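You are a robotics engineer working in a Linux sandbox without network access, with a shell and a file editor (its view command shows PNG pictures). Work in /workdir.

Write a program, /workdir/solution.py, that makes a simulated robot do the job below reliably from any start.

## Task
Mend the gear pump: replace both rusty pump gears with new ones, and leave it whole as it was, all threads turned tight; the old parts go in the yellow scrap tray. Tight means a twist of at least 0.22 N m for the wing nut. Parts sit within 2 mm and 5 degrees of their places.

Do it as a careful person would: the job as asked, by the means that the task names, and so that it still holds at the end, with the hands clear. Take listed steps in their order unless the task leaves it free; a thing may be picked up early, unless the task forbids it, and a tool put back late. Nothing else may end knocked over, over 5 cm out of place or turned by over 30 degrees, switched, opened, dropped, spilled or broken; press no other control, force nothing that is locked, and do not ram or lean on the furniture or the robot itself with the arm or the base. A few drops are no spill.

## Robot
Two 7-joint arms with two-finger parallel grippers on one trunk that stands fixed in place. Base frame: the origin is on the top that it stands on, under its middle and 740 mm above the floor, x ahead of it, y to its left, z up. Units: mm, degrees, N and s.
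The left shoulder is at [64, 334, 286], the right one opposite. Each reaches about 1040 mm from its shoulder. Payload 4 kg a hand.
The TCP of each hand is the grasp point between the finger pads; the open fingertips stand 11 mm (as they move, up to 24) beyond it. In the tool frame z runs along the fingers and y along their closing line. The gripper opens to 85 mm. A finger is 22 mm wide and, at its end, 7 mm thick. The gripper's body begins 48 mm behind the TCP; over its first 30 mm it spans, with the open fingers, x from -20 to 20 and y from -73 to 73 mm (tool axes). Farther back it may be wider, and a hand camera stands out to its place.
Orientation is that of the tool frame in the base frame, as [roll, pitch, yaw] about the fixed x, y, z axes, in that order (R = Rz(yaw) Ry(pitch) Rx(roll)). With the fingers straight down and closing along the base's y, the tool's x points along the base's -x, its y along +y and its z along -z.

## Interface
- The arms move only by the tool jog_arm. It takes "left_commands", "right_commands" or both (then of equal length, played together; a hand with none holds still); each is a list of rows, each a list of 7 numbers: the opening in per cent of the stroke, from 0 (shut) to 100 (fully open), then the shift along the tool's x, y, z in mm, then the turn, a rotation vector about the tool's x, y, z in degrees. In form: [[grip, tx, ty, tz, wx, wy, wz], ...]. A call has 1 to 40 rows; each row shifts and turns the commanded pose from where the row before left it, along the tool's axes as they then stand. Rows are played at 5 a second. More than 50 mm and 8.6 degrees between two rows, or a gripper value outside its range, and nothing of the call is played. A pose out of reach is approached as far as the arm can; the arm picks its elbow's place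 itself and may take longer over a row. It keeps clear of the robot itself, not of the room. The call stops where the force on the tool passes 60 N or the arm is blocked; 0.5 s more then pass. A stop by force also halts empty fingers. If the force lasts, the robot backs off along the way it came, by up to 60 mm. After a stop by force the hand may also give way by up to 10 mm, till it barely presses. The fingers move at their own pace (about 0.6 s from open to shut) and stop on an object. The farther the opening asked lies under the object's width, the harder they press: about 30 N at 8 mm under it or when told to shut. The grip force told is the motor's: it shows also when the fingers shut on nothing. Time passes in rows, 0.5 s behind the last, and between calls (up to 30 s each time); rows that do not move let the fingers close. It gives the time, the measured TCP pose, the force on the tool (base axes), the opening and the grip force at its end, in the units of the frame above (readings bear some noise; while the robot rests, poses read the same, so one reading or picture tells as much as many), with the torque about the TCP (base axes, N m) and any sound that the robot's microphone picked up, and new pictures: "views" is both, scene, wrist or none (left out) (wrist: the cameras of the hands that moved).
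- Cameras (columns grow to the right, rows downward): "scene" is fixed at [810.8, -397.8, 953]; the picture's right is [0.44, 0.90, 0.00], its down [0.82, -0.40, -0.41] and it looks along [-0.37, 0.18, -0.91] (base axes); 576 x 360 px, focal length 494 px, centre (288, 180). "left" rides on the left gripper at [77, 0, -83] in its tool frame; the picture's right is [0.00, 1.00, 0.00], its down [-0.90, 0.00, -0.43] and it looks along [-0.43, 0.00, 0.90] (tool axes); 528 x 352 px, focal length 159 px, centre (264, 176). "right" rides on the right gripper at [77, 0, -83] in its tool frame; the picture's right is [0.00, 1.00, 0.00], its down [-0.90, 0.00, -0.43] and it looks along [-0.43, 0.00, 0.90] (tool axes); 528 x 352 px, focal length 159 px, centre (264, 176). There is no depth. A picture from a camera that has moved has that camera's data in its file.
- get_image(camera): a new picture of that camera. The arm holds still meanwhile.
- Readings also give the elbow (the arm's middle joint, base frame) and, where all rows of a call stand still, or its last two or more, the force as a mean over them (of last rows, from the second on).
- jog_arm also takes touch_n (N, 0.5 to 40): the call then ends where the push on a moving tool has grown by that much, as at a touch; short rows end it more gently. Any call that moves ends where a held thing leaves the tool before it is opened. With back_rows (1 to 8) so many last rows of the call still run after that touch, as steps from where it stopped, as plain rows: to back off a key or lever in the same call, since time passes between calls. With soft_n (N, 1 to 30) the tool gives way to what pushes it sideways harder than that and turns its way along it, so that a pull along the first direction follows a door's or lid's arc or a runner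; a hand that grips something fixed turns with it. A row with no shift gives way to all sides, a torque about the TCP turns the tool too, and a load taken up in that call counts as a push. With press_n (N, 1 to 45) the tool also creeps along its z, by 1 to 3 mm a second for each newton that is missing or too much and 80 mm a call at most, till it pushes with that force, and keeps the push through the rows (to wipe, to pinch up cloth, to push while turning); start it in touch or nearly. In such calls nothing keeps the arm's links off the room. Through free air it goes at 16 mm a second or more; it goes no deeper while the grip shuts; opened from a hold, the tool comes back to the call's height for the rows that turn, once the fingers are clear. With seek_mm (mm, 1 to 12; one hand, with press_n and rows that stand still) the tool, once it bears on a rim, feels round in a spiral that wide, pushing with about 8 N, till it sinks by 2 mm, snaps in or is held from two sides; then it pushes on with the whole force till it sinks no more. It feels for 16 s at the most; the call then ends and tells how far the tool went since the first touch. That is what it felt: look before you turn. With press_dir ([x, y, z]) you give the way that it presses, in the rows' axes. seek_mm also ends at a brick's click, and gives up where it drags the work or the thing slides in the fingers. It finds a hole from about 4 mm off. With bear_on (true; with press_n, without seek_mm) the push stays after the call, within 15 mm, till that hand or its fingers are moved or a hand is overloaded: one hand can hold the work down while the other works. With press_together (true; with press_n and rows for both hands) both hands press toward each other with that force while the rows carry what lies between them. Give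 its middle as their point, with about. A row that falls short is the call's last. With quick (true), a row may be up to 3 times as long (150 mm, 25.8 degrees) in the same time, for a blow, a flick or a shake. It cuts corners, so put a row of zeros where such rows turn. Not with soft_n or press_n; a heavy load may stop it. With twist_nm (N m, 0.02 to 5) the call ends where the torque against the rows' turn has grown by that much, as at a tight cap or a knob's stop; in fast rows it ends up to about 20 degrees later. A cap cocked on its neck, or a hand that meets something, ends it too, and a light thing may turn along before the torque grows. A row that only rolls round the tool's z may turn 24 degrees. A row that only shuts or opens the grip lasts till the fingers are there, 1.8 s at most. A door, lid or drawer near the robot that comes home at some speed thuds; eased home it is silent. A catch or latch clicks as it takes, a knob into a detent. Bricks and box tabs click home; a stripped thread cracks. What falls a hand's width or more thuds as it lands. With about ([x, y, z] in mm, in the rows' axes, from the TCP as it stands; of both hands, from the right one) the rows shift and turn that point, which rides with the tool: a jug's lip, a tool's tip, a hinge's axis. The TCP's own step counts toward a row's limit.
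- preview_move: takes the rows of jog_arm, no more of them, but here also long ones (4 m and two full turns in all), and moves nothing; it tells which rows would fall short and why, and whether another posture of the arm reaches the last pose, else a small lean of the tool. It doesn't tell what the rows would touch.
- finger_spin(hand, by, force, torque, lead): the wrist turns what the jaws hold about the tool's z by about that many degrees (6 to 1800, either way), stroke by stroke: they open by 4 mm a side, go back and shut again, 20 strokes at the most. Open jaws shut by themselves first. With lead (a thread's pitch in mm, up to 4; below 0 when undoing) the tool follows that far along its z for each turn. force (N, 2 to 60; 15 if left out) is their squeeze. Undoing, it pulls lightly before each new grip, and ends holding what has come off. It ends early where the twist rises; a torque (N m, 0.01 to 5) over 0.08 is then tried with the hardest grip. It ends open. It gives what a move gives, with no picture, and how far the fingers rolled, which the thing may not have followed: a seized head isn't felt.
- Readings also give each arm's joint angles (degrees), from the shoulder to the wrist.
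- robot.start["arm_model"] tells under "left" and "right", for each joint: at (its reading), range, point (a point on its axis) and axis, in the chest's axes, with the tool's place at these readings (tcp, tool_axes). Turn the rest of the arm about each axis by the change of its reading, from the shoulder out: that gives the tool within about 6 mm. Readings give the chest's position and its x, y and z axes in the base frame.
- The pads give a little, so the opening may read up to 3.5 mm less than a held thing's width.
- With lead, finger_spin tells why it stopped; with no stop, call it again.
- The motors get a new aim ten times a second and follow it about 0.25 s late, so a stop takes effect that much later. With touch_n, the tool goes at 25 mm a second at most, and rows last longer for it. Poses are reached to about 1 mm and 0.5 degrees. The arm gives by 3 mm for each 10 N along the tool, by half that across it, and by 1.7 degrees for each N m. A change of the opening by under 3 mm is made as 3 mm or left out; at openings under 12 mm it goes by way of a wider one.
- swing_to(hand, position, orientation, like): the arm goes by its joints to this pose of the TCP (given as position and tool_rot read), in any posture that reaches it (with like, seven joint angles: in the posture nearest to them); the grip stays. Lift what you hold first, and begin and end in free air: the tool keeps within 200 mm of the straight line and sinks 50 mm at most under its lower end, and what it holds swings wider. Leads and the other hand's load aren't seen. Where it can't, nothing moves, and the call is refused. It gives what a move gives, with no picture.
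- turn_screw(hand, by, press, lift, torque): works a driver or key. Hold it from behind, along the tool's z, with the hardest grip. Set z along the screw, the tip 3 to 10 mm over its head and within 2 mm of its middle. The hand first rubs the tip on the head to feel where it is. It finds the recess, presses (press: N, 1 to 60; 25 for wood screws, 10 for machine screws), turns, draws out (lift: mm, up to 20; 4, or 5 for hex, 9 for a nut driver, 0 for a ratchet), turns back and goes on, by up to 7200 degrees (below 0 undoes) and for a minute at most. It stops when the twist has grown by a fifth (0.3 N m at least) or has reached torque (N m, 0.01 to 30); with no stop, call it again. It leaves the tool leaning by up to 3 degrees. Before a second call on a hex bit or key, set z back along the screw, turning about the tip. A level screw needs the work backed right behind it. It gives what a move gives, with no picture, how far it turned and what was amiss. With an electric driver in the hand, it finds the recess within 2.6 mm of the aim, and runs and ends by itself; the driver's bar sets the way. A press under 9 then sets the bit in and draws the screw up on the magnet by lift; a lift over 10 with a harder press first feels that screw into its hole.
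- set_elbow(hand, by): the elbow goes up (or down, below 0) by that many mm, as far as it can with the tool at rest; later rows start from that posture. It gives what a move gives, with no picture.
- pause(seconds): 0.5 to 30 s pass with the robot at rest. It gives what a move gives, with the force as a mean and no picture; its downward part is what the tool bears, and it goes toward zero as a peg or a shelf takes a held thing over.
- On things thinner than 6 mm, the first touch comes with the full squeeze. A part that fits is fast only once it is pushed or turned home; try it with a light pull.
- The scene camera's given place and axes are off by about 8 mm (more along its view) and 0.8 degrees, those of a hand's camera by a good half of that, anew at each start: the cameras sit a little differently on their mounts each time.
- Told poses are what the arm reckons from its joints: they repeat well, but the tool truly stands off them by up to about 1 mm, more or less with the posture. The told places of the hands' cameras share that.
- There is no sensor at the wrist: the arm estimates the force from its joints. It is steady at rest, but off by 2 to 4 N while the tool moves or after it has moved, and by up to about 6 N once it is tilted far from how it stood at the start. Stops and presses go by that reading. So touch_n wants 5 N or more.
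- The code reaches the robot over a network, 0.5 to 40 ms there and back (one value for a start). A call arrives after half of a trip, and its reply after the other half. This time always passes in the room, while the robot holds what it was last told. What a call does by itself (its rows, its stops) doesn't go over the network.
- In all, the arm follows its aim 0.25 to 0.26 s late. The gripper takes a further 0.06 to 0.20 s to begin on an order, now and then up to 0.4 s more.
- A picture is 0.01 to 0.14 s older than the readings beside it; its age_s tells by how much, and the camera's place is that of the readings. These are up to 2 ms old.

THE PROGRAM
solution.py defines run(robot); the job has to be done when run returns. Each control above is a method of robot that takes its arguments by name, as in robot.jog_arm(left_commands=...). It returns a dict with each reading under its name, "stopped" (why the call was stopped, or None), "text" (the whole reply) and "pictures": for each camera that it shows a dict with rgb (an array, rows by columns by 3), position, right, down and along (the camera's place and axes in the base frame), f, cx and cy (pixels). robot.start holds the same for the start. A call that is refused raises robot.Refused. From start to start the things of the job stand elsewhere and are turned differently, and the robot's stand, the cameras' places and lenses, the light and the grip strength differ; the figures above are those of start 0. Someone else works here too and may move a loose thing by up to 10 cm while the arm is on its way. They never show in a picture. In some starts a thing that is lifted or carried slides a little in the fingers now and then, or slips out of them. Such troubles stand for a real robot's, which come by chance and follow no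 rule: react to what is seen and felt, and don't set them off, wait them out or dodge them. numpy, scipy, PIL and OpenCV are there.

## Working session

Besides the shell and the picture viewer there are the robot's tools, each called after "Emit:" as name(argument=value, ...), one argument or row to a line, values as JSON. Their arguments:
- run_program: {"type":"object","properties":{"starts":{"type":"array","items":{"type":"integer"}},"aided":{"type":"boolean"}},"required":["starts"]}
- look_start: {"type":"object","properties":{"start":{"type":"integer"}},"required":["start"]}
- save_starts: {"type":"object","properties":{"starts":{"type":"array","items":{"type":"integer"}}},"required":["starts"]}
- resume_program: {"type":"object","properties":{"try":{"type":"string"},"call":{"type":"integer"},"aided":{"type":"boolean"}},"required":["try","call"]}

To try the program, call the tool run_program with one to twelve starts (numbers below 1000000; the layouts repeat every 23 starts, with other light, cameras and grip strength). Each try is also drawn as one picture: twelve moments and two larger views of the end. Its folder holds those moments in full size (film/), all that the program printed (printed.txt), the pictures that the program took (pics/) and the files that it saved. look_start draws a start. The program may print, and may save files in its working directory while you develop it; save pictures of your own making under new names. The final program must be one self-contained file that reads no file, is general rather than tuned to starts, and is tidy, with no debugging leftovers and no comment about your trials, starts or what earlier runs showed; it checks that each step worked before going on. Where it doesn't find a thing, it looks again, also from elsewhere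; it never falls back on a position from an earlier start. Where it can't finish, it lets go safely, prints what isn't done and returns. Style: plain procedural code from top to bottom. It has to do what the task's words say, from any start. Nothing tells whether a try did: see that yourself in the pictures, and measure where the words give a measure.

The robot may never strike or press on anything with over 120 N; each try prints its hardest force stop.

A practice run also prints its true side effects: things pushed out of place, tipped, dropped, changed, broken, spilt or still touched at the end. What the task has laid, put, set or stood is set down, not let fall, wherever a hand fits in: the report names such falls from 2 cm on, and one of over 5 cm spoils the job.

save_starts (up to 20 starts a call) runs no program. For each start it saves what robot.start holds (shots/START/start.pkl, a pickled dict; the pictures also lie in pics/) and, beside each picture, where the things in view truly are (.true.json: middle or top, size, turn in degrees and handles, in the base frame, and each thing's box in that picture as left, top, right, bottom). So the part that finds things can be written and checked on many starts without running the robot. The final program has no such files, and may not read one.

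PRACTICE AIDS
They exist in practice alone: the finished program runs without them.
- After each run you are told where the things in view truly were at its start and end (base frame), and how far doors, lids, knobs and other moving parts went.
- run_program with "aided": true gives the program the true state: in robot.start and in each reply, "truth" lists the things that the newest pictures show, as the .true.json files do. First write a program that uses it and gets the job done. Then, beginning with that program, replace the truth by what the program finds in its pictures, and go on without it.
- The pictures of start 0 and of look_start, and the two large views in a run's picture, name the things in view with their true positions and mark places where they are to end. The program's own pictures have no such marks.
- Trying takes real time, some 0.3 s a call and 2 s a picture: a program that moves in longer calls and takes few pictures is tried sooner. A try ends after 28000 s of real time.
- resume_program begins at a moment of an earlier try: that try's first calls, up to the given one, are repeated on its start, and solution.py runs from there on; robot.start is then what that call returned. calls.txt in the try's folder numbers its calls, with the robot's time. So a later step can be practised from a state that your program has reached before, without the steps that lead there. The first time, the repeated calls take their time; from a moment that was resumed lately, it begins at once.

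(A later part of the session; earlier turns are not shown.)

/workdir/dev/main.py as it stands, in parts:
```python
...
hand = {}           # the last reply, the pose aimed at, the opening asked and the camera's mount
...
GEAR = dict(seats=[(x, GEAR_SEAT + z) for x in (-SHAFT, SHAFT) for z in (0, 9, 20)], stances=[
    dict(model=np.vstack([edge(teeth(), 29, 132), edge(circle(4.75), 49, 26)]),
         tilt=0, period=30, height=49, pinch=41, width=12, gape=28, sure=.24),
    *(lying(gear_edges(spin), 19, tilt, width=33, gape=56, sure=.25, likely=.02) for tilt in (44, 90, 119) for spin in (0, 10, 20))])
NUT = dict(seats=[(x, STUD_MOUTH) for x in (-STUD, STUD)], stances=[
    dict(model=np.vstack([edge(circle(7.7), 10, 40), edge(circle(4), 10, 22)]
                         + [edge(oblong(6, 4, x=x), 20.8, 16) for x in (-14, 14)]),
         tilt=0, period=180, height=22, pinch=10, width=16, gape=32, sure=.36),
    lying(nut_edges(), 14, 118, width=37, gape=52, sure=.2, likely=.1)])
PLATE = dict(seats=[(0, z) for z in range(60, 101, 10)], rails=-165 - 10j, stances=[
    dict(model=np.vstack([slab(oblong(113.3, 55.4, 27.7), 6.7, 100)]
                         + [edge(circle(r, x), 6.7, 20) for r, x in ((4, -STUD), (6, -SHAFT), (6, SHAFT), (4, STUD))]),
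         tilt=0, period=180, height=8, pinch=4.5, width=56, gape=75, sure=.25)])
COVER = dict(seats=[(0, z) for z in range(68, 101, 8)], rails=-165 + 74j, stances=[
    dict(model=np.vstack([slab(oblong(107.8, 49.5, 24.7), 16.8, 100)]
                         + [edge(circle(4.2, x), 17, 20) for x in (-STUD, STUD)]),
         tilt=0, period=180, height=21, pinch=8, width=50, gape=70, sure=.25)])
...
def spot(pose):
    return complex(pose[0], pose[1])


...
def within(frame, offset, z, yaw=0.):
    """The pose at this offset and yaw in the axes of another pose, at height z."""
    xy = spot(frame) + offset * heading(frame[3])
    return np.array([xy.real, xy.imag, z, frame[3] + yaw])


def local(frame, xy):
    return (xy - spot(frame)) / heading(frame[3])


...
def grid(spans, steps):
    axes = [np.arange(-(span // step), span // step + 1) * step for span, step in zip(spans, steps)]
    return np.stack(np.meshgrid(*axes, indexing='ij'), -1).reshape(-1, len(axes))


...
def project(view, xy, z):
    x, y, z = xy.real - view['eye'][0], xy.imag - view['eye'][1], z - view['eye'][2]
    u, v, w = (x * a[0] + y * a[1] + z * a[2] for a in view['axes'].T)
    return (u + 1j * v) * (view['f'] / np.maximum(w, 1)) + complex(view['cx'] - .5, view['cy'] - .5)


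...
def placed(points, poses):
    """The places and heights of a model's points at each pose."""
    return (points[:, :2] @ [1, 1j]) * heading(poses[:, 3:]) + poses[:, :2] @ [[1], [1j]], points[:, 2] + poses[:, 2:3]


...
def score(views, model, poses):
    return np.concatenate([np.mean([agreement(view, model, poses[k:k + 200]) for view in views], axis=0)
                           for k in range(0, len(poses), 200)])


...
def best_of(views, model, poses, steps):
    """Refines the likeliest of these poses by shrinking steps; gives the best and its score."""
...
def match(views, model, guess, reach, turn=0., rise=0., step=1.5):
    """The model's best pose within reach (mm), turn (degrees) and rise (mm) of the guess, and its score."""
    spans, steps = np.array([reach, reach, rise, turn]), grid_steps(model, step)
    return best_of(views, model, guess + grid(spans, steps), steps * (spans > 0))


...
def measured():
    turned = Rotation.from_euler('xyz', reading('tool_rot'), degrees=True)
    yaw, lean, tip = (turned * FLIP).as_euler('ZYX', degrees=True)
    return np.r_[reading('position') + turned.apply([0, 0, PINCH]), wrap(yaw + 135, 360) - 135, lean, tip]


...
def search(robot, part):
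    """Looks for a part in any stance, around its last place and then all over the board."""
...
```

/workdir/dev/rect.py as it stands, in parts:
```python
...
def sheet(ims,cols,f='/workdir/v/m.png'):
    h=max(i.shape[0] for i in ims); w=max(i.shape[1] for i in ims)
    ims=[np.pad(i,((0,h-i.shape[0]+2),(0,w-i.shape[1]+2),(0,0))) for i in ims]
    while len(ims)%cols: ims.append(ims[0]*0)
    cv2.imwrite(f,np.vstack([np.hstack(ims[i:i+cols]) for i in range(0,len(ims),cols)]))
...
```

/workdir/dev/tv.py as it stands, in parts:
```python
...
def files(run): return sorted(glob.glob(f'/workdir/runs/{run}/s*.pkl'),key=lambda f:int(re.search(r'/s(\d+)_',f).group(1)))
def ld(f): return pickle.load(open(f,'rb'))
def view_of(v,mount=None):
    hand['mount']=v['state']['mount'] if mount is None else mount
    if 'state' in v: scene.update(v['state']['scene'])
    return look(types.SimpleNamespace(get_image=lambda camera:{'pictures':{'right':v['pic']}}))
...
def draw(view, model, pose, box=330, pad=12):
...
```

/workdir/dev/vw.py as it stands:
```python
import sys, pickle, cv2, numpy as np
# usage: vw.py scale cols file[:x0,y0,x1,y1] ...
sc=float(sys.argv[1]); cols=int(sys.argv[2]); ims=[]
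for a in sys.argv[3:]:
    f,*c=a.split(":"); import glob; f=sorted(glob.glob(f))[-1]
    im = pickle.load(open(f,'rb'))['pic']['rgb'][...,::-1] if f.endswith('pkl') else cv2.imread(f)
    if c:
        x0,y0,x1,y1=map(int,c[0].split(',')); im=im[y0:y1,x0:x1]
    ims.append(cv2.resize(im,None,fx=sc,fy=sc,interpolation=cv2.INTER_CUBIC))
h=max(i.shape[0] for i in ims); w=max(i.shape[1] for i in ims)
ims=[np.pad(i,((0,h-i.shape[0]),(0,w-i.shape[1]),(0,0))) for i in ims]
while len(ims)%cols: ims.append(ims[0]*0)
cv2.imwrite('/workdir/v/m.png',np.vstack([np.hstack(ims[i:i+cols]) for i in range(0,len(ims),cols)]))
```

Emit:
run_program(
  starts=[1019,1021,1022],
)

```text
start 1019: the program ran to its end; ended at 567 s after 365 calls; force stops 0; side effects: none; picture: runs/024_start1019/film.png
truly, at the start (base frame, mm): new pump gear middle [565.0, -319.0, 37.0], turned -135.0 degrees; new pump gear middle [716.0, -343.0, 37.0], turned -15.0 degrees; bronze wear plate middle [475.0, -183.0, 64.0], turned 0.0 degrees; red pump cover middle [475.0, -183.0, 79.0], turned 0.0 degrees; wing nut middle [432.0, -183.0, 97.0], turned 0.0 degrees; wing nut middle [518.0, -183.0, 97.0], turned 0.0 degrees; scrap top [690.0, -140.0, 16.0], turned 0.0 degrees; gear pump leaflet middle [492.0, 117.0, 133.0], turned -13.0 degrees; red pump body middle [475.0, -183.0, 56.0], turned 0.0 degrees; yellow scrap tray middle [690.0, -140.0, 26.0], turned 0.0 degrees; gear pump job board middle [475.0, -195.0, 11.0], turned 0.0 degrees
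truly, at the end (base frame, mm): new pump gear middle [565.0, -319.0, 37.0], turned -135.0 degrees; new pump gear middle [716.0, -343.0, 37.0], turned -15.0 degrees; bronze wear plate middle [310.0, -205.0, 26.0], turned 0.0 degrees; red pump cover middle [310.0, -121.0, 33.0], turned 0.0 degrees; wing nut middle [474.0, -79.0, 23.0], turned -15.0 degrees; wing nut middle [409.0, -78.0, 23.0], turned -6.0 degrees; rusty pump gear middle [534.0, -79.0, 37.0], turned -2.0 degrees; rusty pump gear middle [490.0, -183.0, 56.0], turned 15.0 degrees; scrap top [690.0, -140.0, 16.0], turned 0.0 degrees; red pump body middle [475.0, -183.0, 56.0], turned 0.0 degrees; gear pump leaflet middle [492.0, 117.0, 133.0], turned -13.0 degrees; gear pump job board middle [475.0, -195.0, 11.0], turned 0.0 degrees; yellow scrap tray middle [690.0, -140.0, 26.0], turned 0.0 degrees
cover: stopped in row 7 (right hand): the held thing left the tool; the commanded pose is now the measured one
rusty gear: something is under the rusty gear
rusty gear: something is under the rusty gear
rusty gear: something is under the rusty gear
rusty gear: something is under the rusty gear
rusty gear: something is under the rusty gear
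rusty gear: something is under the rusty gear
rusty gear: something is under the rusty gear
The pump is not mended, as the rusty gear could not be handled. In their seats: ['rusty gear']
t 567.3

start 1021: the program ran to its end; ended at 1029 s after 685 calls; force stops 0; side effects: none; picture: runs/024_start1021/film.png
truly, at the start (base frame, mm): new pump gear middle [553.0, -296.0, 37.0], turned -147.0 degrees; new pump gear middle [622.0, -341.0, 37.0], turned 172.0 degrees; bronze wear plate middle [475.0, -183.0, 64.0], turned 0.0 degrees; red pump cover middle [475.0, -183.0, 79.0], turned 0.0 degrees; wing nut middle [432.0, -183.0, 97.0], turned 0.0 degrees; wing nut middle [518.0, -183.0, 97.0], turned 0.0 degrees; scrap top [690.0, -140.0, 16.0], turned 0.0 degrees; gear pump leaflet middle [444.0, 81.0, 133.0], turned -1.0 degrees; red pump body middle [475.0, -183.0, 56.0], turned 0.0 degrees; yellow scrap tray middle [690.0, -140.0, 26.0], turned 0.0 degrees; gear pump job board middle [475.0, -195.0, 11.0], turned 0.0 degrees
truly, at the end (base frame, mm): new pump gear middle [460.0, -183.0, 56.0], turned -149.0 degrees; new pump gear middle [490.0, -183.0, 56.0], turned -104.0 degrees; bronze wear plate middle [476.0, -183.0, 64.0], turned 0.0 degrees; red pump cover middle [476.0, -183.0, 79.0], turned 0.0 degrees; wing nut middle [432.0, -183.0, 97.0], turned -54.0 degrees; wing nut middle [518.0, -183.0, 97.0], turned -36.0 degrees; rusty pump gear middle [646.0, -149.0, 41.0], turned 0.0 degrees; rusty pump gear middle [691.0, -172.0, 41.0], turned 15.0 degrees; scrap top [690.0, -140.0, 16.0], turned 0.0 degrees; red pump body middle [475.0, -183.0, 56.0], turned 0.0 degrees; gear pump job board middle [475.0, -195.0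, 11.0], turned 0.0 degrees; gear pump leaflet middle [444.0, 81.0, 133.0], turned -1.0 degrees; yellow scrap tray middle [690.0, -140.0, 26.0], turned 0.0 degrees
new gear: the new gear has moved
The pump is mended.
t 1028.9

start 1022: the program ran to its end; ended at 992 s after 662 calls; force stops 0; side effects: none; picture: runs/024_start1022/film.png
truly, at the start (base frame, mm): new pump gear middle [350.0, -152.0, 37.0], turned -99.0 degrees; new pump gear middle [535.0, -332.0, 37.0], turned -30.0 degrees; bronze wear plate middle [475.0, -183.0, 64.0], turned 0.0 degrees; red pump cover middle [475.0, -183.0, 79.0], turned 0.0 degrees; wing nut middle [432.0, -183.0, 97.0], turned 0.0 degrees; wing nut middle [518.0, -183.0, 97.0], turned 0.0 degrees; scrap top [690.0, -140.0, 16.0], turned 0.0 degrees; gear pump leaflet middle [527.0, 106.0, 133.0], turned 2.0 degrees; red pump body middle [475.0, -183.0, 56.0], turned 0.0 degrees; yellow scrap tray middle [690.0, -140.0, 26.0], turned 0.0 degrees; gear pump job board middle [475.0, -195.0, 11.0], turned 0.0 degrees
truly, at the end (base frame, mm): new pump gear middle [490.0, -184.0, 56.0], turned -104.0 degrees; new pump gear middle [460.0, -184.0, 56.0], turned -30.0 degrees; bronze wear plate middle [475.0, -184.0, 64.0], turned 0.0 degrees; red pump cover middle [475.0, -184.0, 79.0], turned 0.0 degrees; wing nut middle [432.0, -184.0, 97.0], turned -35.0 degrees; wing nut middle [518.0, -184.0, 97.0], turned -33.0 degrees; rusty pump gear middle [646.0, -149.0, 41.0], turned 0.0 degrees; rusty pump gear middle [690.0, -169.0, 41.0], turned 15.0 degrees; scrap top [690.0, -140.0, 16.0], turned 0.0 degrees; red pump body middle [475.0, -184.0, 56.0], turned 0.0 degrees; gear pump job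 board middle [475.0, -195.0, 11.0], turned 0.0 degrees; yellow scrap tray middle [690.0, -140.0, 26.0], turned 0.0 degrees; gear pump leaflet middle [527.0, 106.0, 133.0], turned 2.0 degrees
The pump is mended.
t 992.1
```

```bash
cd /workdir; cut -c1-250 runs/024_start1019/log.txt | grep -vE "body [OS]" | head -90
```

```text
  36.1 cal [-0.88, 3.17, 2.55, -0.02, -0.35, -0.23] [474.64, -182.63, 12.0, 0.3] 0.45
  36.1 s007 find_board board  [ 475.5 -193.9   12.     0.4] 0.39  
  36.1 == search new gear
  41.6 s008 scan gear  [ 565.5 -318.8   12.    14.4] 0.46  
  42.8 s009 scan gear  [ 565.  -318.3   12.    14.6] 0.51  
  43.9 s010 sight gear  [ 565.2 -318.9   12.    14.9] 0.51  
  43.9 == search new gear
  45.8 s011 scan gear  [636.9 -89.3  16.   19.3] 0.10  
  47.4 s012 scan gear  [ 716.4 -342.5   12.    14.4] 0.41  
  49.5 s013 scan gear  [ 716.2 -342.5   12.    15. ] 0.58  
  50.7 s014 sight gear  [ 716.3 -342.5   12.    15. ] 0.55  
  50.7 == take_off wing nut
  53.0 s015 come_to_nut wing  [ 431.4 -183.3   86.     0.7] 0.52  
 168.4 pull 0.0 -9.9 0.2
 171.4 pull 0.1 -13.2 -1.8
 174.3 pull 0.0 -12.8 -1.8
 178.1 pull 3.3 -1.1 0.3
 178.1 free at 2186.0
 188.6 LOWER wing nut off [-1.  -1.2 -0.2] then [-0.3 -0.8] short -1.1 hold [  0. -10.   0.   0.] F [0.1 1.  0.5]
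 194.2 s018 sight wing  [474.3 -78.5  12.  -14.2] 0.53  
 194.2 == take_off wing nut
 195.4 s019 come_to_nut wing  [ 517.4 -182.8   86.     0.5] 0.55  
 317.3 pull 0.1 -8.8 -0.2
 320.2 pull 0.0 -8.3 0.3
 323.1 pull 0.0 -8.6 -0.2
 326.1 pull 3.4 -2.1 -1.4
 326.1 free at 2186.0
 336.7 LOWER wing nut off [-0.1 -0.2 -0.3] then [-0.1 -0.2] short -0.3 hold [  0. -10.   0.   0.] F [-1.3  0.5  0.8]
 341.9 s022 sight wing  [408.3 -77.7  12.   -6. ] 0.64  
 341.9 == take_off cover
 356.5   jog set_down-move [308.9, -121.7, 71.3] [-0.2, 0.9, -0.9] 0.31 5.7 ['stopped in row 7 (right hand): the held thing left the tool; the commanded pose is now the measured one']
 359.6 !! recover cover [ 309.  -121.7   55.3 -179.6    0.2   -0.1] 5.7
 368.9 s025 scan cover  [ 306.3 -111.1   22.6  178.9] 0.47  
 370.1 s026 scan cover  [ 306.4 -111.6   23.1  179.1] 0.49  
 371.0 s027 sight cover  [ 306.5 -111.4   20.1  179. ] 0.46  
 375.5 s028 pick cover  [ 306.4 -111.4   23.1  179. ] 0.48  
 391.8 LOWER cover off [-0.1 -0.3  0. ] then [-0.2  0. ] short -2.16 hold [ 0.6 -7.8  0.1  0. ] F [-1.5  1.4 -2.5]
 397.1 s029 sight cover  [ 310.1 -121.    22.     0.4] 0.47  
 401.5 s030 pick cover  [ 310.  -120.6   22.8    0.4] 0.48  
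 417.4 LOWER cover off [ 0.2  0.2 -0. ] then [0.2 0.1] short 0.2 hold [ 0.3 -7.5  0.   0. ] F [-1.   1.2 -2.5]
 422.8 s031 sight cover  [ 309.8 -120.2   22.     0.6] 0.48  
 422.8 == take_off wear plate
 447.8 LOWER wear plate off [ 0.1 -0.3  0. ] then [ 0.2 -0.4] short -0.2 hold [-0.3 -4.2 -0.   0. ] F [ 0.   1.2 -4.1]
 457.9 s034 sight plate  [ 309.7 -204.8   22.     0.4] 0.63  
 457.9 == throw_out rusty gear
 483.1 LOWER rusty gear off [0.1 0.5 0.1] then [0.8 0.1] short 11.2 hold [  0.3 -41.    0.1   0. ] F [-0.4  1.8 -0.6]
 483.1 !! recover rusty gear [ 646.7 -144.3   68.2 -180.     0.3   -0.1] 11.9
 496.5 LOWER rusty gear off [-0.2  0.1  0. ] then [0.1 0.2] short 11.5 hold [  0.3 -41.    0.1   0. ] F [-0.4  2.2 -0.3]
 496.5 !! recover rusty gear [ 541.2  -77.3   64.5 -179.7    0.1   -0.1] 11.9
 509.5 LOWER rusty gear off [ 0.1 -0.1 -0.1] then [-0.2  0.1] short 11.7 hold [  0.3 -41.    0.1   0. ] F [-0.3 -0.2 -0.4]
 509.5 !! recover rusty gear [ 541.   -77.4   64.7 -179.8    0.2   -0.1] 11.9
 522.6 LOWER rusty gear off [ 0.5  0.4 -0.2] then [0.9 0.5] short 11.5 hold [  0.3 -41.    0.1   0. ] F [ 0.6  1.6 -0.8]
 522.6 !! recover rusty gear [ 542.   -77.    64.5 -179.9    0.     0. ] 11.9
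 535.4 LOWER rusty gear off [-0.5 -0.7 -0.2] then [-0.2 -0. ] short 11.3 hold [  0.3 -41.    0.1   0. ] F [-0.2  1.1  0.1]
 535.4 !! recover rusty gear [ 540.9  -77.5   64.3 -179.9    0.     0. ] 11.9
 548.6 LOWER rusty gear off [-0.   0.1 -0.2] then [0.6 0.4] short 11.3 hold [  0.3 -41.    0.1   0. ] F [-0.5  2.  -0.4]
 548.6 !! recover rusty gear [ 541.7  -77.1   64.3 -179.9    0.     0. ] 11.9
 561.6 LOWER rusty gear off [-0.7 -0.6 -0.2] then [ 0.5 -0.5] short 11.4 hold [  0.3 -41.    0.1   0. ] F [-0.8  1.7 -0.5]
```

View /workdir/runs/024_start1019/film.png

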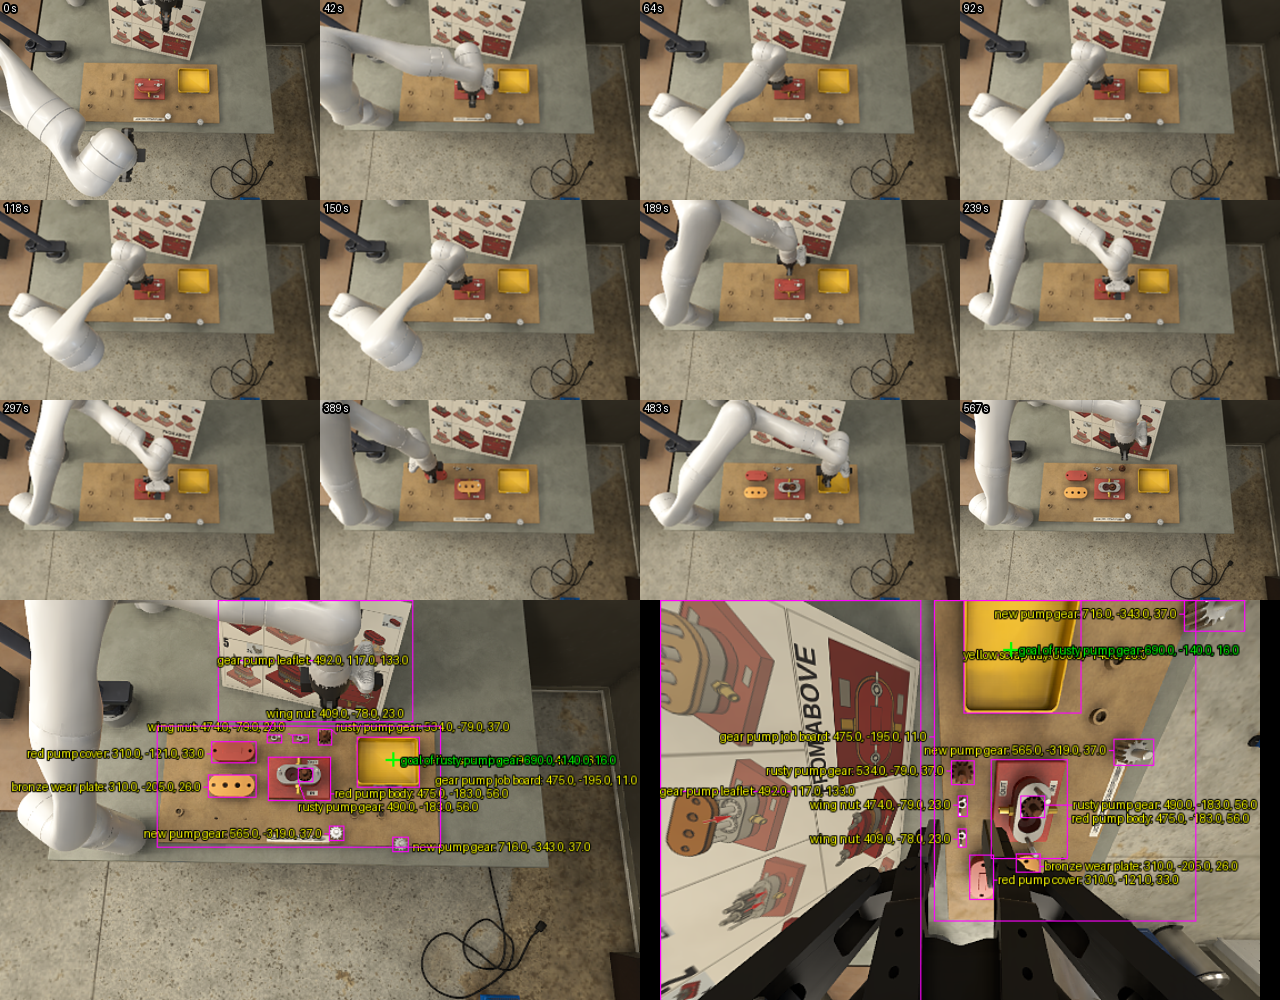

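```bash
cd /workdir && ls runs/024_start1019 | tail -14; python dev/vw.py 3 3 "runs/024_start1019/s036*:190,130,340,290" "runs/024_start1019/s037*:190,130,340,290" "runs/024_start1019/s038*:190,130,340,290" "runs/024_start1019/s040*:190,130,340,290" "runs/024_start1019/s043*:190,130,340,290" "runs/024_start1021/s03[4-9]*tray_spot*:190,130,340,290"; ls runs/024_start1021 | grep tray
```

```text
s031_sight-peer.pkl
s032_find_pump-peer.pkl
s033_pick_upright-pick.pkl
s034_sight-peer.pkl
s035_find_pump-peer.pkl
s036_throw_out-pick.pkl
s037_throw_out-tray_spot.pkl
s038_park-bare_spot.pkl
s039_park-bare_spot.pkl
s040_park-bare_spot.pkl
s041_park-bare_spot.pkl
s042_park-bare_spot.pkl
s043_park-bare_spot.pkl
solution.py
s030_throw_out-tray_spot.pkl
s032_in_tray-peer.pkl
s035_throw_out-tray_spot.pkl
s037_in_tray-peer.pkl
```

View /workdir/v/m.png

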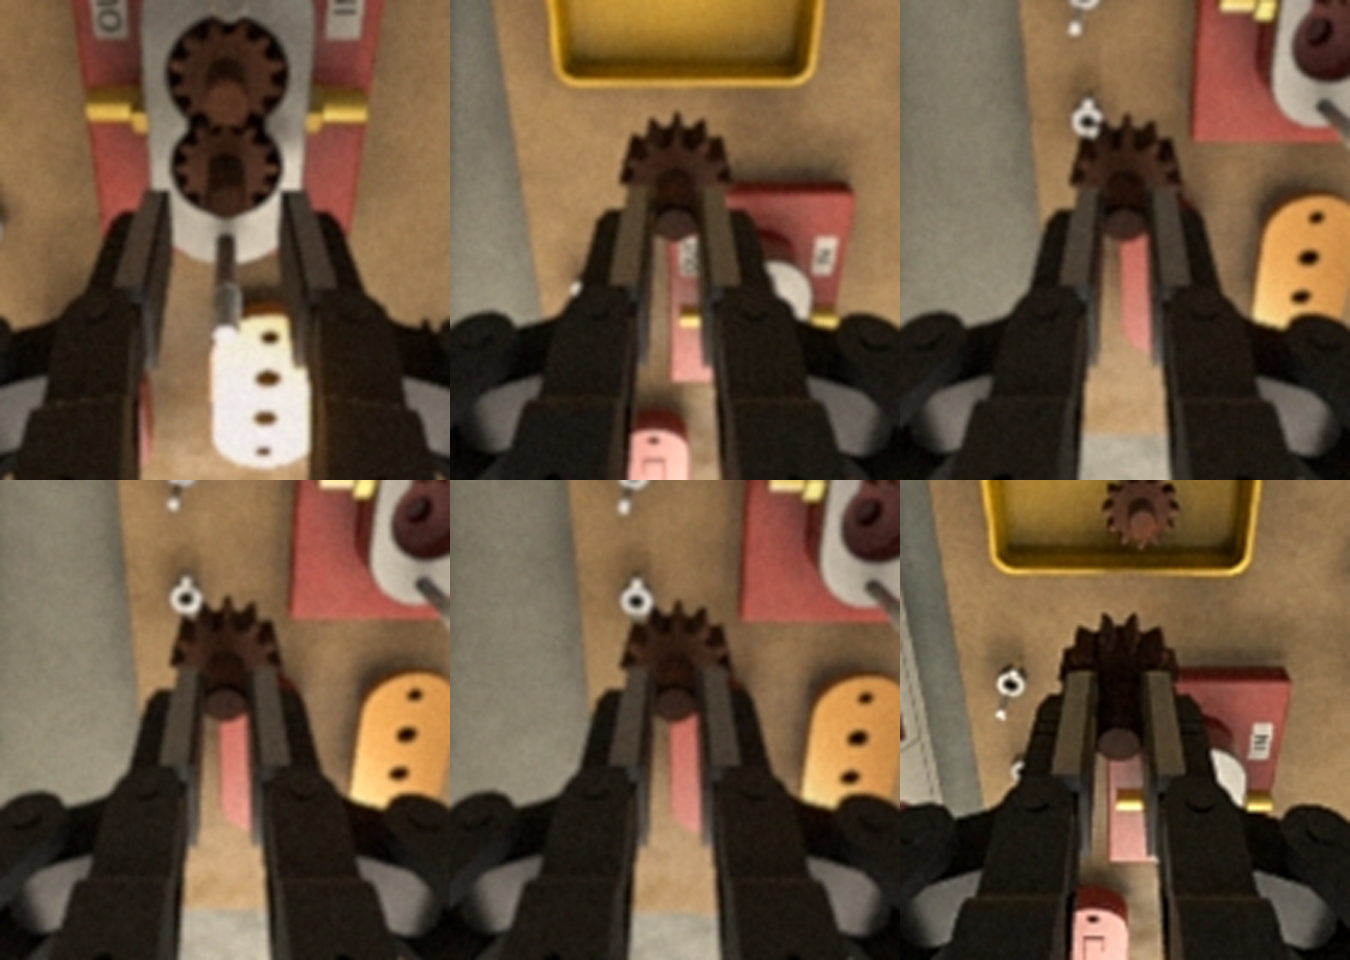

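```bash
cd /workdir/dev && cat > p17.py <<'E'
from tv import *
import sys
K={'gear':GEAR,'nut':NUT,'plate':PLATE,'cover':COVER}
ims=[]
for run in sys.argv[1:]:
  for f in files(run):
    if not re.search('put_in-fit|_spot',f): continue
    v=ld(f); w=view_of(v); hand['reply']=v['r']
    P=[p for p in v['state']['scene']['parts'] if p.get('hold') is not None]
    if not P or P[0]['tilt']: continue
    p=P[0]; model=K[p['name'].split()[-1]]['stances'][0]['model']; here=measured(); along,below,twist=p['hold'][:3]
    nom=within(here,along,here[2]+below,twist)
    px=project(w,*placed(model[:,0],nom[None]))[0]
    m2=model[(px.imag<190)|(np.abs(px.real-np.mean(px.real))<7)&(model[:,0,2]>40)] if 'gear' in p['name'] else model
    out=[]
    for m in (model,m2):
        a,ma=match([w],m,nom-[0,0,3,0],0,0,6,.7)
        g=grid([12,0,10,0],[1,1,1,1]); G=np.array([within(nom,q[0],nom[2]+q[2]-7) for q in g])
        b,mb=best_of([w],m,G,np.array([1,1,1,2.]))
        d=local(here,spot(b))-along
        out.append(f"narrow dz {a[2]-nom[2]:5.1f} {ma:.2f} wide dx {d.real:5.1f} dy {d.imag:4.1f} dz {b[2]-nom[2]:5.1f} {mb:.2f}")
    print(run[-4:],f.split('/')[-1][:4],p['name'][:8].ljust(8),' | '.join(out))
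    if 'gear' in p['name']: ims.append(draw(w,m2,b,200))
sheet(ims,6)
E
python p17.py 024_start1019 024_start1021 024_start1022 022_start4
```

```text
1019 s017 wing nut narrow dz   1.8 0.31 wide dx   1.5 dy -0.3 dz  -0.1 0.34 | narrow dz   1.8 0.31 wide dx   1.5 dy -0.3 dz  -0.1 0.34
1019 s021 wing nut narrow dz   1.0 0.40 wide dx  -0.1 dy  0.2 dz   1.1 0.52 | narrow dz   1.0 0.40 wide dx  -0.1 dy  0.2 dz   1.1 0.52
1019 s037 rusty ge narrow dz   0.3 0.07 wide dx  -0.1 dy -0.0 dz -12.3 0.32 | narrow dz   0.3 0.12 wide dx  -0.3 dy -0.1 dz -12.2 0.51
1019 s038 rusty ge narrow dz  -9.8 0.10 wide dx  -0.0 dy  0.1 dz -12.2 0.31 | narrow dz  -9.8 0.15 wide dx   0.1 dy -0.2 dz -12.8 0.46
1019 s039 rusty ge narrow dz  -9.8 0.17 wide dx   0.1 dy -0.3 dz -12.0 0.32 | narrow dz  -9.8 0.22 wide dx   1.1 dy -0.5 dz -13.7 0.46
1019 s040 rusty ge narrow dz  -9.8 0.12 wide dx   1.6 dy -0.1 dz -14.6 0.28 | narrow dz  -9.8 0.16 wide dx   2.4 dy -0.4 dz -16.0 0.44
1019 s041 rusty ge narrow dz  -9.8 0.15 wide dx   2.6 dy  0.3 dz -15.6 0.26 | narrow dz  -9.8 0.20 wide dx   2.9 dy  0.2 dz -17.0 0.42
1019 s042 rusty ge narrow dz  -9.8 0.16 wide dx   2.4 dy -0.1 dz -15.2 0.26 | narrow dz  -9.8 0.21 wide dx   2.2 dy -0.3 dz -15.2 0.41
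1019 s043 rusty ge narrow dz  -9.8 0.17 wide dx   2.4 dy  0.5 dz -14.0 0.23 | narrow dz  -9.8 0.24 wide dx   4.0 dy -0.1 dz -17.3 0.41
1021 s016 wing nut narrow dz   0.4 0.24 wide dx   2.7 dy  0.6 dz  -3.1 0.33 | narrow dz   0.4 0.24 wide dx   2.7 dy  0.6 dz  -3.1 0.33
1021 s020 wing nut narrow dz   0.3 0.37 wide dx  -1.5 dy -0.4 dz   2.4 0.41 | narrow dz   0.3 0.37 wide dx  -1.5 dy -0.4 dz   2.4 0.41
1021 s030 rusty ge narrow dz   0.7 0.12 wide dx  -1.7 dy -0.1 dz -12.3 0.21 | narrow dz   0.2 0.36 wide dx  -5.5 dy -0.3 dz  -5.3 0.45
1021 s035 rusty ge narrow dz   0.9 0.10 wide dx   3.6 dy  0.5 dz  -4.0 0.13 | narrow dz   0.6 0.25 wide dx   2.5 dy  0.2 dz  -2.6 0.32
1021 s041 new gear narrow dz  -0.5 0.18 wide dx   0.0 dy  0.0 dz  -0.5 0.22 | narrow dz  -0.1 0.47 wide dx   2.8 dy -0.0 dz  -4.1 0.55
1021 s059 new gear narrow dz   0.4 0.21 wide dx   0.6 dy  0.2 dz  -0.2 0.24 | narrow dz   0.4 0.49 wide dx   2.4 dy  0.2 dz  -2.7 0.56
1021 s064 wear pla narrow dz   1.2 0.47 wide dx  -0.0 dy  0.5 dz   1.2 0.52 | narrow dz   1.2 0.47 wide dx  -0.0 dy  0.5 dz   1.2 0.52
1021 s069 cover    narrow dz   0.5 0.51 wide dx   0.4 dy  0.1 dz   0.2 0.54 | narrow dz   0.5 0.51 wide dx   0.4 dy  0.1 dz   0.2 0.54
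1021 s074 wing nut narrow dz   0.4 0.58 wide dx   0.7 dy  0.3 dz  -0.3 0.60 | narrow dz   0.4 0.58 wide dx   0.7 dy  0.3 dz  -0.3 0.60
1021 s082 wing nut narrow dz   0.2 0.63 wide dx  -0.5 dy -0.1 dz   0.8 0.63 | narrow dz   0.2 0.63 wide dx  -0.5 dy -0.1 dz   0.8 0.63
1022 s018 new gear narrow dz  -0.3 0.26 wide dx   0.9 dy -0.1 dz  -1.8 0.27 | narrow dz  -0.1 0.53 wide dx   1.0 dy  0.0 dz  -1.5 0.53
1022 s022 wing nut narrow dz   1.6 0.45 wide dx   0.7 dy  0.1 dz   0.6 0.45 | narrow dz   1.6 0.45 wide dx   0.7 dy  0.1 dz   0.6 0.45
1022 s026 wing nut narrow dz   1.7 0.34 wide dx   0.1 dy  0.7 dz   1.3 0.46 | narrow dz   1.7 0.34 wide dx   0.1 dy  0.7 dz   1.3 0.46
1022 s036 rusty ge narrow dz  -0.5 0.16 wide dx  -2.4 dy -0.3 dz -12.6 0.25 | narrow dz  -0.2 0.31 wide dx  -5.8 dy  0.1 dz  -5.8 0.48
1022 s041 rusty ge narrow dz  -0.1 0.08 wide dx   3.9 dy  0.5 dz  -5.8 0.14 | narrow dz  -0.0 0.25 wide dx   1.9 dy  0.6 dz  -2.9 0.35
1022 s047 new gear narrow dz   0.3 0.19 wide dx   2.5 dy  0.0 dz  -3.6 0.21 | narrow dz   0.5 0.43 wide dx  -4.6 dy -0.5 dz  -7.1 0.43
1022 s052 new gear narrow dz   0.5 0.20 wide dx  -1.2 dy  0.3 dz   2.1 0.24 | narrow dz   0.7 0.40 wide dx  -0.1 dy  0.1 dz   0.5 0.44
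1022 s057 wear pla narrow dz   0.9 0.48 wide dx  -0.1 dy  0.2 dz   1.0 0.50 | narrow dz   0.9 0.48 wide dx  -0.1 dy  0.2 dz   1.0 0.50
1022 s062 cover    narrow dz   0.0 0.53 wide dx   0.0 dy  0.2 dz   0.0 0.54 | narrow dz   0.0 0.53 wide dx   0.0 dy  0.2 dz   0.0 0.54
1022 s067 wing nut narrow dz   0.8 0.49 wide dx   1.1 dy  0.8 dz  -0.9 0.64 | narrow dz   0.8 0.49 wide dx   1.1 dy  0.8 dz  -0.9 0.64
1022 s075 wing nut narrow dz   1.2 0.58 wide dx   0.7 dy  0.6 dz   0.3 0.65 | narrow dz   1.2 0.58 wide dx   0.7 dy  0.6 dz   0.3 0.65
art4 s025 new gear narrow dz   0.4 0.14 wide dx  -4.7 dy -0.2 dz  -8.5 0.20 | narrow dz  -0.1 0.67 wide dx  -1.5 dy -0.3 dz   1.5 0.69
art4 s030 new gear narrow dz   1.4 0.17 wide dx   1.7 dy -0.2 dz  -0.7 0.24 | narrow dz   0.9 0.76 wide dx  -1.6 dy -0.5 dz   2.8 0.83
art4 s042 wear pla narrow dz   0.3 0.48 wide dx  -0.5 dy -0.4 dz   0.8 0.54 | narrow dz   0.3 0.48 wide dx  -0.5 dy -0.4 dz   0.8 0.54
```

View /workdir/v/m.png

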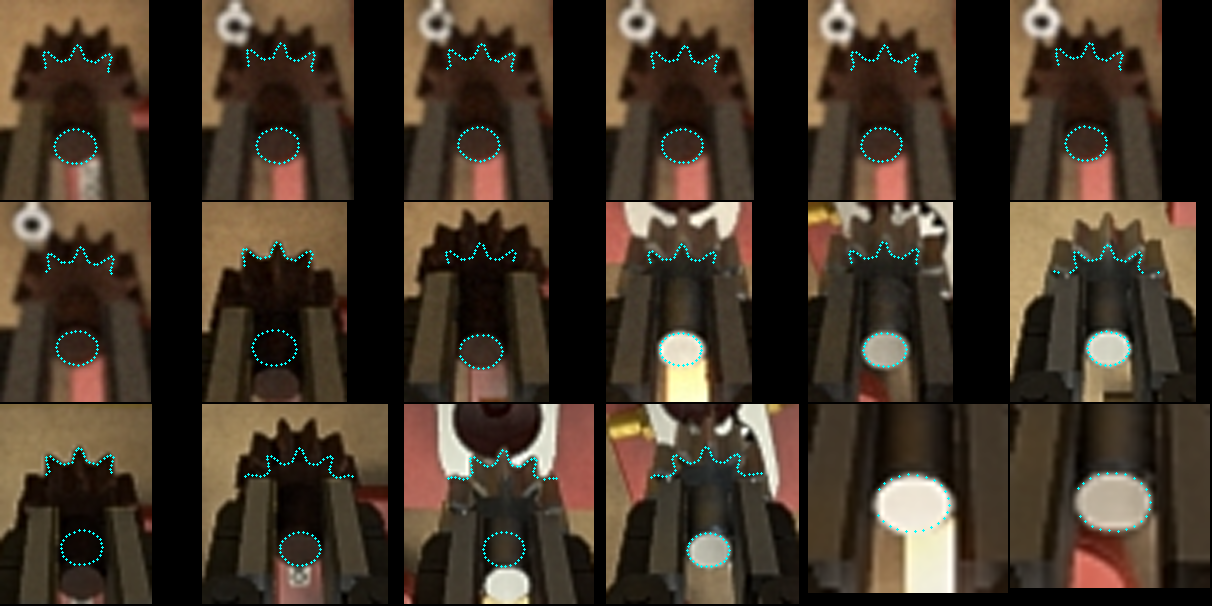

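```bash
cd /workdir/dev && cat > p18.py <<'E'
from tv import *
import sys
K={'gear':GEAR,'nut':NUT,'plate':PLATE,'cover':COVER}
for run in sys.argv[1:]:
  for f in files(run):
    if not re.search('put_in-fit|_spot',f): continue
    v=ld(f); w=view_of(v); hand['reply']=v['r']
    P=[p for p in v['state']['scene']['parts'] if p.get('hold') is not None]
    if not P or P[0]['tilt']: continue
    p=P[0]; model=K[p['name'].split()[-1]]['stances'][0]['model']; here=measured(); along,below,twist=p['hold'][:3]
    nom=within(here,along,here[2]+below,twist)
    m2=model[np.abs(local(here,placed(model[:,0],nom[None])[0][0]).imag)<p['width']/2+1]
    m3=model[model[:,0,2]>model[:,0,2].max()-12]
    out=[]
    for m in (m2,m3):
        dz=np.arange(-17,4,.25); s=score([w],m,nom+dz[:,None]*[0,0,1,0]); k=s.argmax()
        o=np.abs(dz-dz[k])>3
        out.append(f"dz {dz[k]:5.1f} {s[k]:.2f} next {dz[o][s[o].argmax()]:5.1f} {s[o].max():.2f}")
    print(run[-4:],f.split('/')[-1][:4],p['name'][:8].ljust(8),' | '.join(out))
E
python p18.py 024_start1019 024_start1021 024_start1022 022_start4 023_start4
```

```text
1019 s017 wing nut dz   1.8 0.31 next -12.8 0.10 | dz   1.8 0.31 next -12.8 0.10
1019 s021 wing nut dz   1.0 0.40 next  -2.2 0.04 | dz   1.0 0.40 next  -2.2 0.04
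1019 s037 rusty ge dz -12.8 0.38 next  -4.2 0.17 | dz -12.8 0.50 next   0.8 0.19
1019 s038 rusty ge dz -13.0 0.35 next  -9.8 0.10 | dz -13.0 0.47 next   0.8 0.17
1019 s039 rusty ge dz -12.5 0.36 next  -9.2 0.09 | dz -12.8 0.47 next   0.8 0.19
1019 s040 rusty ge dz -13.0 0.37 next -16.2 0.09 | dz -13.2 0.50 next -16.5 0.18
1019 s041 rusty ge dz -12.0 0.33 next  -0.2 0.09 | dz -12.8 0.48 next   1.0 0.19
1019 s042 rusty ge dz -12.2 0.31 next  -9.0 0.10 | dz -13.0 0.44 next   0.2 0.20
1019 s043 rusty ge dz -11.5 0.28 next   0.8 0.10 | dz -12.2 0.43 next   1.0 0.22
1021 s016 wing nut dz   0.5 0.24 next  -5.0 0.10 | dz   0.5 0.24 next  -5.0 0.10
1021 s020 wing nut dz   0.2 0.37 next  -4.8 0.11 | dz   0.2 0.37 next  -4.8 0.11
1021 s030 rusty ge dz   0.5 0.28 next -17.0 0.25 | dz   0.2 0.59 next -10.8 0.11
1021 s035 rusty ge dz   0.5 0.23 next  -6.0 0.03 | dz   0.0 0.54 next -12.2 0.19
1021 s041 new gear dz  -0.2 0.45 next -15.8 0.20 | dz  -1.0 0.67 next -15.2 0.17
1021 s059 new gear dz   0.8 0.44 next -16.0 0.11 | dz   0.2 0.77 next  -3.0 0.11
1021 s064 wear pla dz   1.2 0.47 next  -2.0 0.25 | dz   1.2 0.47 next  -2.0 0.25
1021 s069 cover    dz   0.5 0.51 next  -2.8 0.22 | dz   0.5 0.53 next  -2.8 0.22
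1021 s074 wing nut dz   0.5 0.58 next  -4.5 0.18 | dz   0.5 0.58 next  -4.5 0.18
1021 s082 wing nut dz   0.2 0.63 next  -5.5 0.20 | dz   0.2 0.63 next  -5.5 0.20
1022 s018 new gear dz   0.0 0.46 next -17.0 0.17 | dz  -0.2 0.79 next   3.0 0.13
1022 s022 wing nut dz   1.5 0.45 next  -2.2 0.13 | dz   1.5 0.45 next  -2.2 0.13
1022 s026 wing nut dz   1.8 0.34 next  -2.8 0.12 | dz   1.8 0.34 next  -2.8 0.12
1022 s036 rusty ge dz  -0.2 0.27 next -17.0 0.26 | dz  -0.8 0.55 next   3.2 0.19
1022 s041 rusty ge dz  -0.5 0.28 next   3.5 0.03 | dz  -0.2 0.52 next -12.8 0.11
1022 s047 new gear dz   0.5 0.39 next -16.0 0.18 | dz  -0.2 0.69 next -13.8 0.21
1022 s052 new gear dz   1.0 0.40 next -13.8 0.12 | dz   0.5 0.76 next -13.2 0.12
1022 s057 wear pla dz   0.8 0.48 next  -2.5 0.29 | dz   0.8 0.48 next  -2.5 0.29
1022 s062 cover    dz   0.0 0.53 next  -3.2 0.28 | dz   0.0 0.55 next  -3.2 0.28
1022 s067 wing nut dz   0.8 0.49 next  -2.5 0.17 | dz   0.8 0.49 next  -2.5 0.17
1022 s075 wing nut dz   1.2 0.58 next  -2.0 0.19 | dz   1.2 0.58 next  -2.0 0.19
art4 s025 new gear dz   0.8 0.32 next -15.5 0.17 | dz   0.0 0.68 next -10.5 0.12
art4 s030 new gear dz   1.5 0.43 next -14.8 0.07 | dz   1.0 0.75 next -13.2 0.10
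art4 s042 wear pla dz   0.2 0.48 next  -3.0 0.26 | dz   0.2 0.48 next  -3.0 0.26
art4 s008 cover    dz   0.8 0.54 next  -2.5 0.25 | dz   0.5 0.56 next   3.8 0.23
art4 s023 wing nut dz  -3.0 0.45 next   0.2 0.23 | dz  -2.8 0.40 next   1.8 0.17
art4 s026 wing nut dz   1.2 0.52 next -13.8 0.12 | dz   1.2 0.52 next -13.8 0.12
art4 s042 wing nut dz   1.0 0.60 next  -4.0 0.16 | dz   1.0 0.60 next  -4.0 0.16
```

```bash
cd /workdir && for r in 1021 1022; do echo $r; cut -c1-250 runs/024_start$r/log.txt | grep -E "cal|!!|jog|snug|tight|free|LOWER|sight gear" | cut -c1-200; done
```

```text
1021
  28.7 cal [-0.69, 1.03, 4.68, -0.54, 0.32, -0.4] [474.82, -182.87, 12.0, 0.39] 0.53
  36.0 s010 sight gear  [ 553.2 -296.    12.     3. ] 0.63  
  39.6 s013 sight gear  [ 621.6 -340.8   12.    21.8] 0.65  
 165.8 free at 2186.0
 176.2 LOWER wing nut off [-0.  -0.8 -0.2] then [-0.  -0.3] short 0.3 hold [  0. -10.   0.   0.] F [-1.5  0.3  1.9]
 316.3 free at 2206.0
 328.2 LOWER wing nut off [-0.  -0.4  0.1] then [-0.5  0.8] short 0.1 hold [  0. -10.   0.   0.] F [-1.5 -0.9  1.9]
 355.0 LOWER cover off [ 0.6 -0.3 -0.1] then [0.5 0.4] short -0.1 hold [-0.3 -8.1  0.1  0. ] F [-2.1  0.2 -2.6]
 390.1 LOWER wear plate off [-0.1  0.6 -0.2] then [0.4 0.8] short -0.5 hold [ 0.6 -5.  -0.1  0. ] F [-2.2 -0.5 -2.3]
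 427.5 LOWER rusty gear off [ 0.3  0.1 -0. ] then [0.6 0.6] short 0.1 hold [ -0.2 -41.1  -0.    0. ] F [-1.3 -0.8  1.2]
 433.2 s031 sight gear  [ 646.7 -148.5   16.    -0.2] 0.36  
 458.6 LOWER rusty gear off [0.3 0.7 0.2] then [0.8 0.6] short -0.1 hold [  0.4 -41.3  -0.    0. ] F [-3.   0.   2.5]
 463.7 s036 sight gear  [ 691.1 -171.5   16.   -15. ] 0.41  
 469.6 s039 sight gear  [ 553.2 -295.7   12.     3. ] 0.59  
 494.1 LOWER new gear off [ 0.3 -0.6 -0.3] then [-0.3 -0.2] short -0.39 hold [ -0.  -41.4  -0.3   0. ] F [-1.9 -0.1  3. ]
 502.1 s044 sight gear  [ 621.9 -341.    12.    21.8] 0.65  
 505.9 !! recover new gear [ 621.8 -340.7   74.7 -188.3    0.1    0. ] 29.0
 560.3 s054 sight gear  [ 475.  -290.4   12.    -4.5] 0.16  
 563.7 s057 sight gear  [ 476.4 -294.8   12.    10.5] 0.63  
 587.1 LOWER new gear off [ 0.1  0.4 -0.2] then [ 0.1 -0.1] short -0.1 hold [  0.3 -41.5   0.1   0. ] F [-3.2 -0.5  1.4]
 623.3 LOWER wear plate off [ 0.2 -0.2  0.1] then [-0.1 -0.2] short 0.4 hold [-0.1 -4.5  0.1  0. ] F [-1.7 -0.6 -2.8]
 663.4 LOWER cover off [0.3 0.  0.2] then [0.4 0.1] short 0.3 hold [-0.2 -8.7  0.3  0. ] F [-2.4 -0.1 -2.6]
 694.5 LOWER wing nut off [ 0.9 -0.9 -0.2] then [-0.1  0. ] short 0.5 hold [ -0.1 -10.3  -0.2   0. ] F [-1.9 -0.6  1.2]
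 824.1   jog turn_nut-roll [432.2, -183.4, 111.9] [-3.1, -0.4, 0.8] -0.13 15.8 ['stopped in row 8 (right hand): the torque grew by the amount asked; the commanded pose is now the measured one']
 835.5 snug [-0.13, 0.12, 0.34, 0.31, 0.59, 0.54, 0.5, 0.6, 0.65] -84.2 0
 841.3 tight [ 432.4 -183.8   87.7  -53.4] 0.59
 866.6 LOWER wing nut off [ 0.4  0.2 -0.5] then [-0.6 -0.5] short 0.4 hold [ 0.2 -9.6 -0.1  0. ] F [-2.5 -0.4  1.2]
1004.2   jog turn_nut-roll [518.5, -183.3, 112.6] [-3.8, -0.2, -0.9] -0.16 15.8 ['stopped in row 6 (right hand): the torque grew by the amount asked; the commanded pose is now the measured one']
1021.0 snug [-0.16, 0.16, 0.21, 0.19, 0.25, 0.58, 0.31, 0.32, 0.62, 0.4, 0.56, 0.59, 0.57, 0.7] -66.4 0
1027.2 tight [ 518.2 -182.7   84.7  -35.7] 0.56
1022
  36.1 cal [-4.24, 3.18, -8.79, 0.08, -0.43, -0.49] [474.97, -182.73, 12.0, 0.0] 0.57
  43.9 s010 sight gear  [ 535.2 -331.9   12.    -0.7] 0.58  
  51.8 s015 sight gear  [ 350.3 -151.7   12.    20.5] 0.69  
  52.6 s016 sight gear  [ 350.1 -151.7   12.    20.2] 0.69  
  73.4 LOWER new gear off [-0.3  0.2  0.2] then [0.3 0.1] short 0.5 hold [  0.5 -41.1   0.    0. ] F [ 0.9 -0.9  0.8]
  78.4 s019 sight gear  [474.4 -78.9  12.    0.6] 0.63  
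 207.2 free at 2186.0
 218.3 LOWER wing nut off [ 0.1 -0.9 -0.1] then [ 0.1 -0.2] short -0.1 hold [  0. -10.   0.   0.] F [ 1.1 -1.2  0.5]
 349.9 free at 2186.0
 360.6 LOWER wing nut off [ 0.2 -0.2  0.2] then [ 0.6 -0.4] short -0.5 hold [  0. -10.   0.   0.] F [ 1.7 -2.1 -1. ]
 386.9 LOWER cover off [-0.3 -0.5  0.1] then [0.4 0.1] short -0.1 hold [-0.3 -8.   0.   0. ] F [ 0.9 -2.2 -2.2]
 421.5 LOWER wear plate off [-0.2 -0.3  0.1] then [ 0.2 -0.2] short -0.5 hold [-0.1 -4.5  0.2  0. ] F [-0.1 -1.2 -2.2]
 458.1 LOWER rusty gear off [-0.2 -0.1 -0.3] then [0.4 0.1] short -0.1 hold [  0.8 -41.1  -0.    0. ] F [ 0.3 -2.4 -0.4]
 464.1 s037 sight gear  [ 647.4 -148.8   16.     0.3] 0.36  
 489.1 LOWER rusty gear off [0.2 0.5 0.2] then [0.9 0.3] short 0.1 hold [  0.2 -41.3   0.1   0. ] F [ 2.5 -0.6  0.2]
 494.7 s042 sight gear  [ 691.4 -168.3   16.   -15.4] 0.42  
 500.6 s045 sight gear  [ 535.5 -332.2   12.    -0.7] 0.55  
 525.0 LOWER new gear off [-0.3 -0.7 -0. ] then [-0.1  0.2] short -0.3 hold [  0.1 -40.7   0.    0. ] F [ 1.8 -0.6  0.6]
 532.2 s050 sight gear  [474.5 -79.6  12.    0.9] 0.65  
 555.2 LOWER new gear off [-0.6  0.6  0. ] then [-0.   0.2] short 0.3 hold [  0.4 -41.3  -0.3   0. ] F [ 1.5 -1.6  1.5]
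 591.1 LOWER wear plate off [0.1 0.1 0.1] then [-0.1  0. ] short 0.1 hold [ 0.6 -4.8  0.   0. ] F [ 2.2  0.  -2.3]
 630.7 LOWER cover off [ 0.1  0.  -0.1] then [0.1 0. ] short 0.5 hold [-0.1 -8.6 -0.2  0. ] F [ 1.3  0.4 -2.6]
 664.2 LOWER wing nut off [ 0.1  0.7 -0.1] then [-0.3  0.8] short 0.2 hold [-0.2 -9.5  0.2  0. ] F [ 2.7 -1.7 -0.7]
 799.2   jog turn_nut-roll [432.2, -183.6, 112.2] [-0.7, -0.4, -1.9] 0.06 16.0 ['stopped in row 6 (right hand): the torque grew by the amount asked; the commanded pose is now the measured one']
 806.6 snug [0.06, 0.28, 0.34, 0.31, 0.35, 0.68] -64.2 0
 812.8 tight [ 432.7 -184.    87.6  -34.5] 0.59
 835.7 LOWER wing nut off [ 0.2 -0.3 -0.2] then [-0.5  0.4] short 0.6 hold [  0.1 -10.   -0.1   0. ] F [ 2.1 -0.6  0.2]
 968.2   jog turn_nut-roll [518.9, -184.4, 112.2] [2.6, -1.9, 0.0] -0.11 16.0 ['stopped in row 6 (right hand): the torque grew by the amount asked; the commanded pose is now the measured one']
 984.5 snug [-0.11, 0.14, 0.2, 0.29, 0.25, 0.48, 0.61, 0.39, 0.38, 0.41, 0.39, 0.4, 0.47, 0.78] -63.4 0
 990.6 tight [ 518.2 -183.8   83.3  -33.1] 0.6
```

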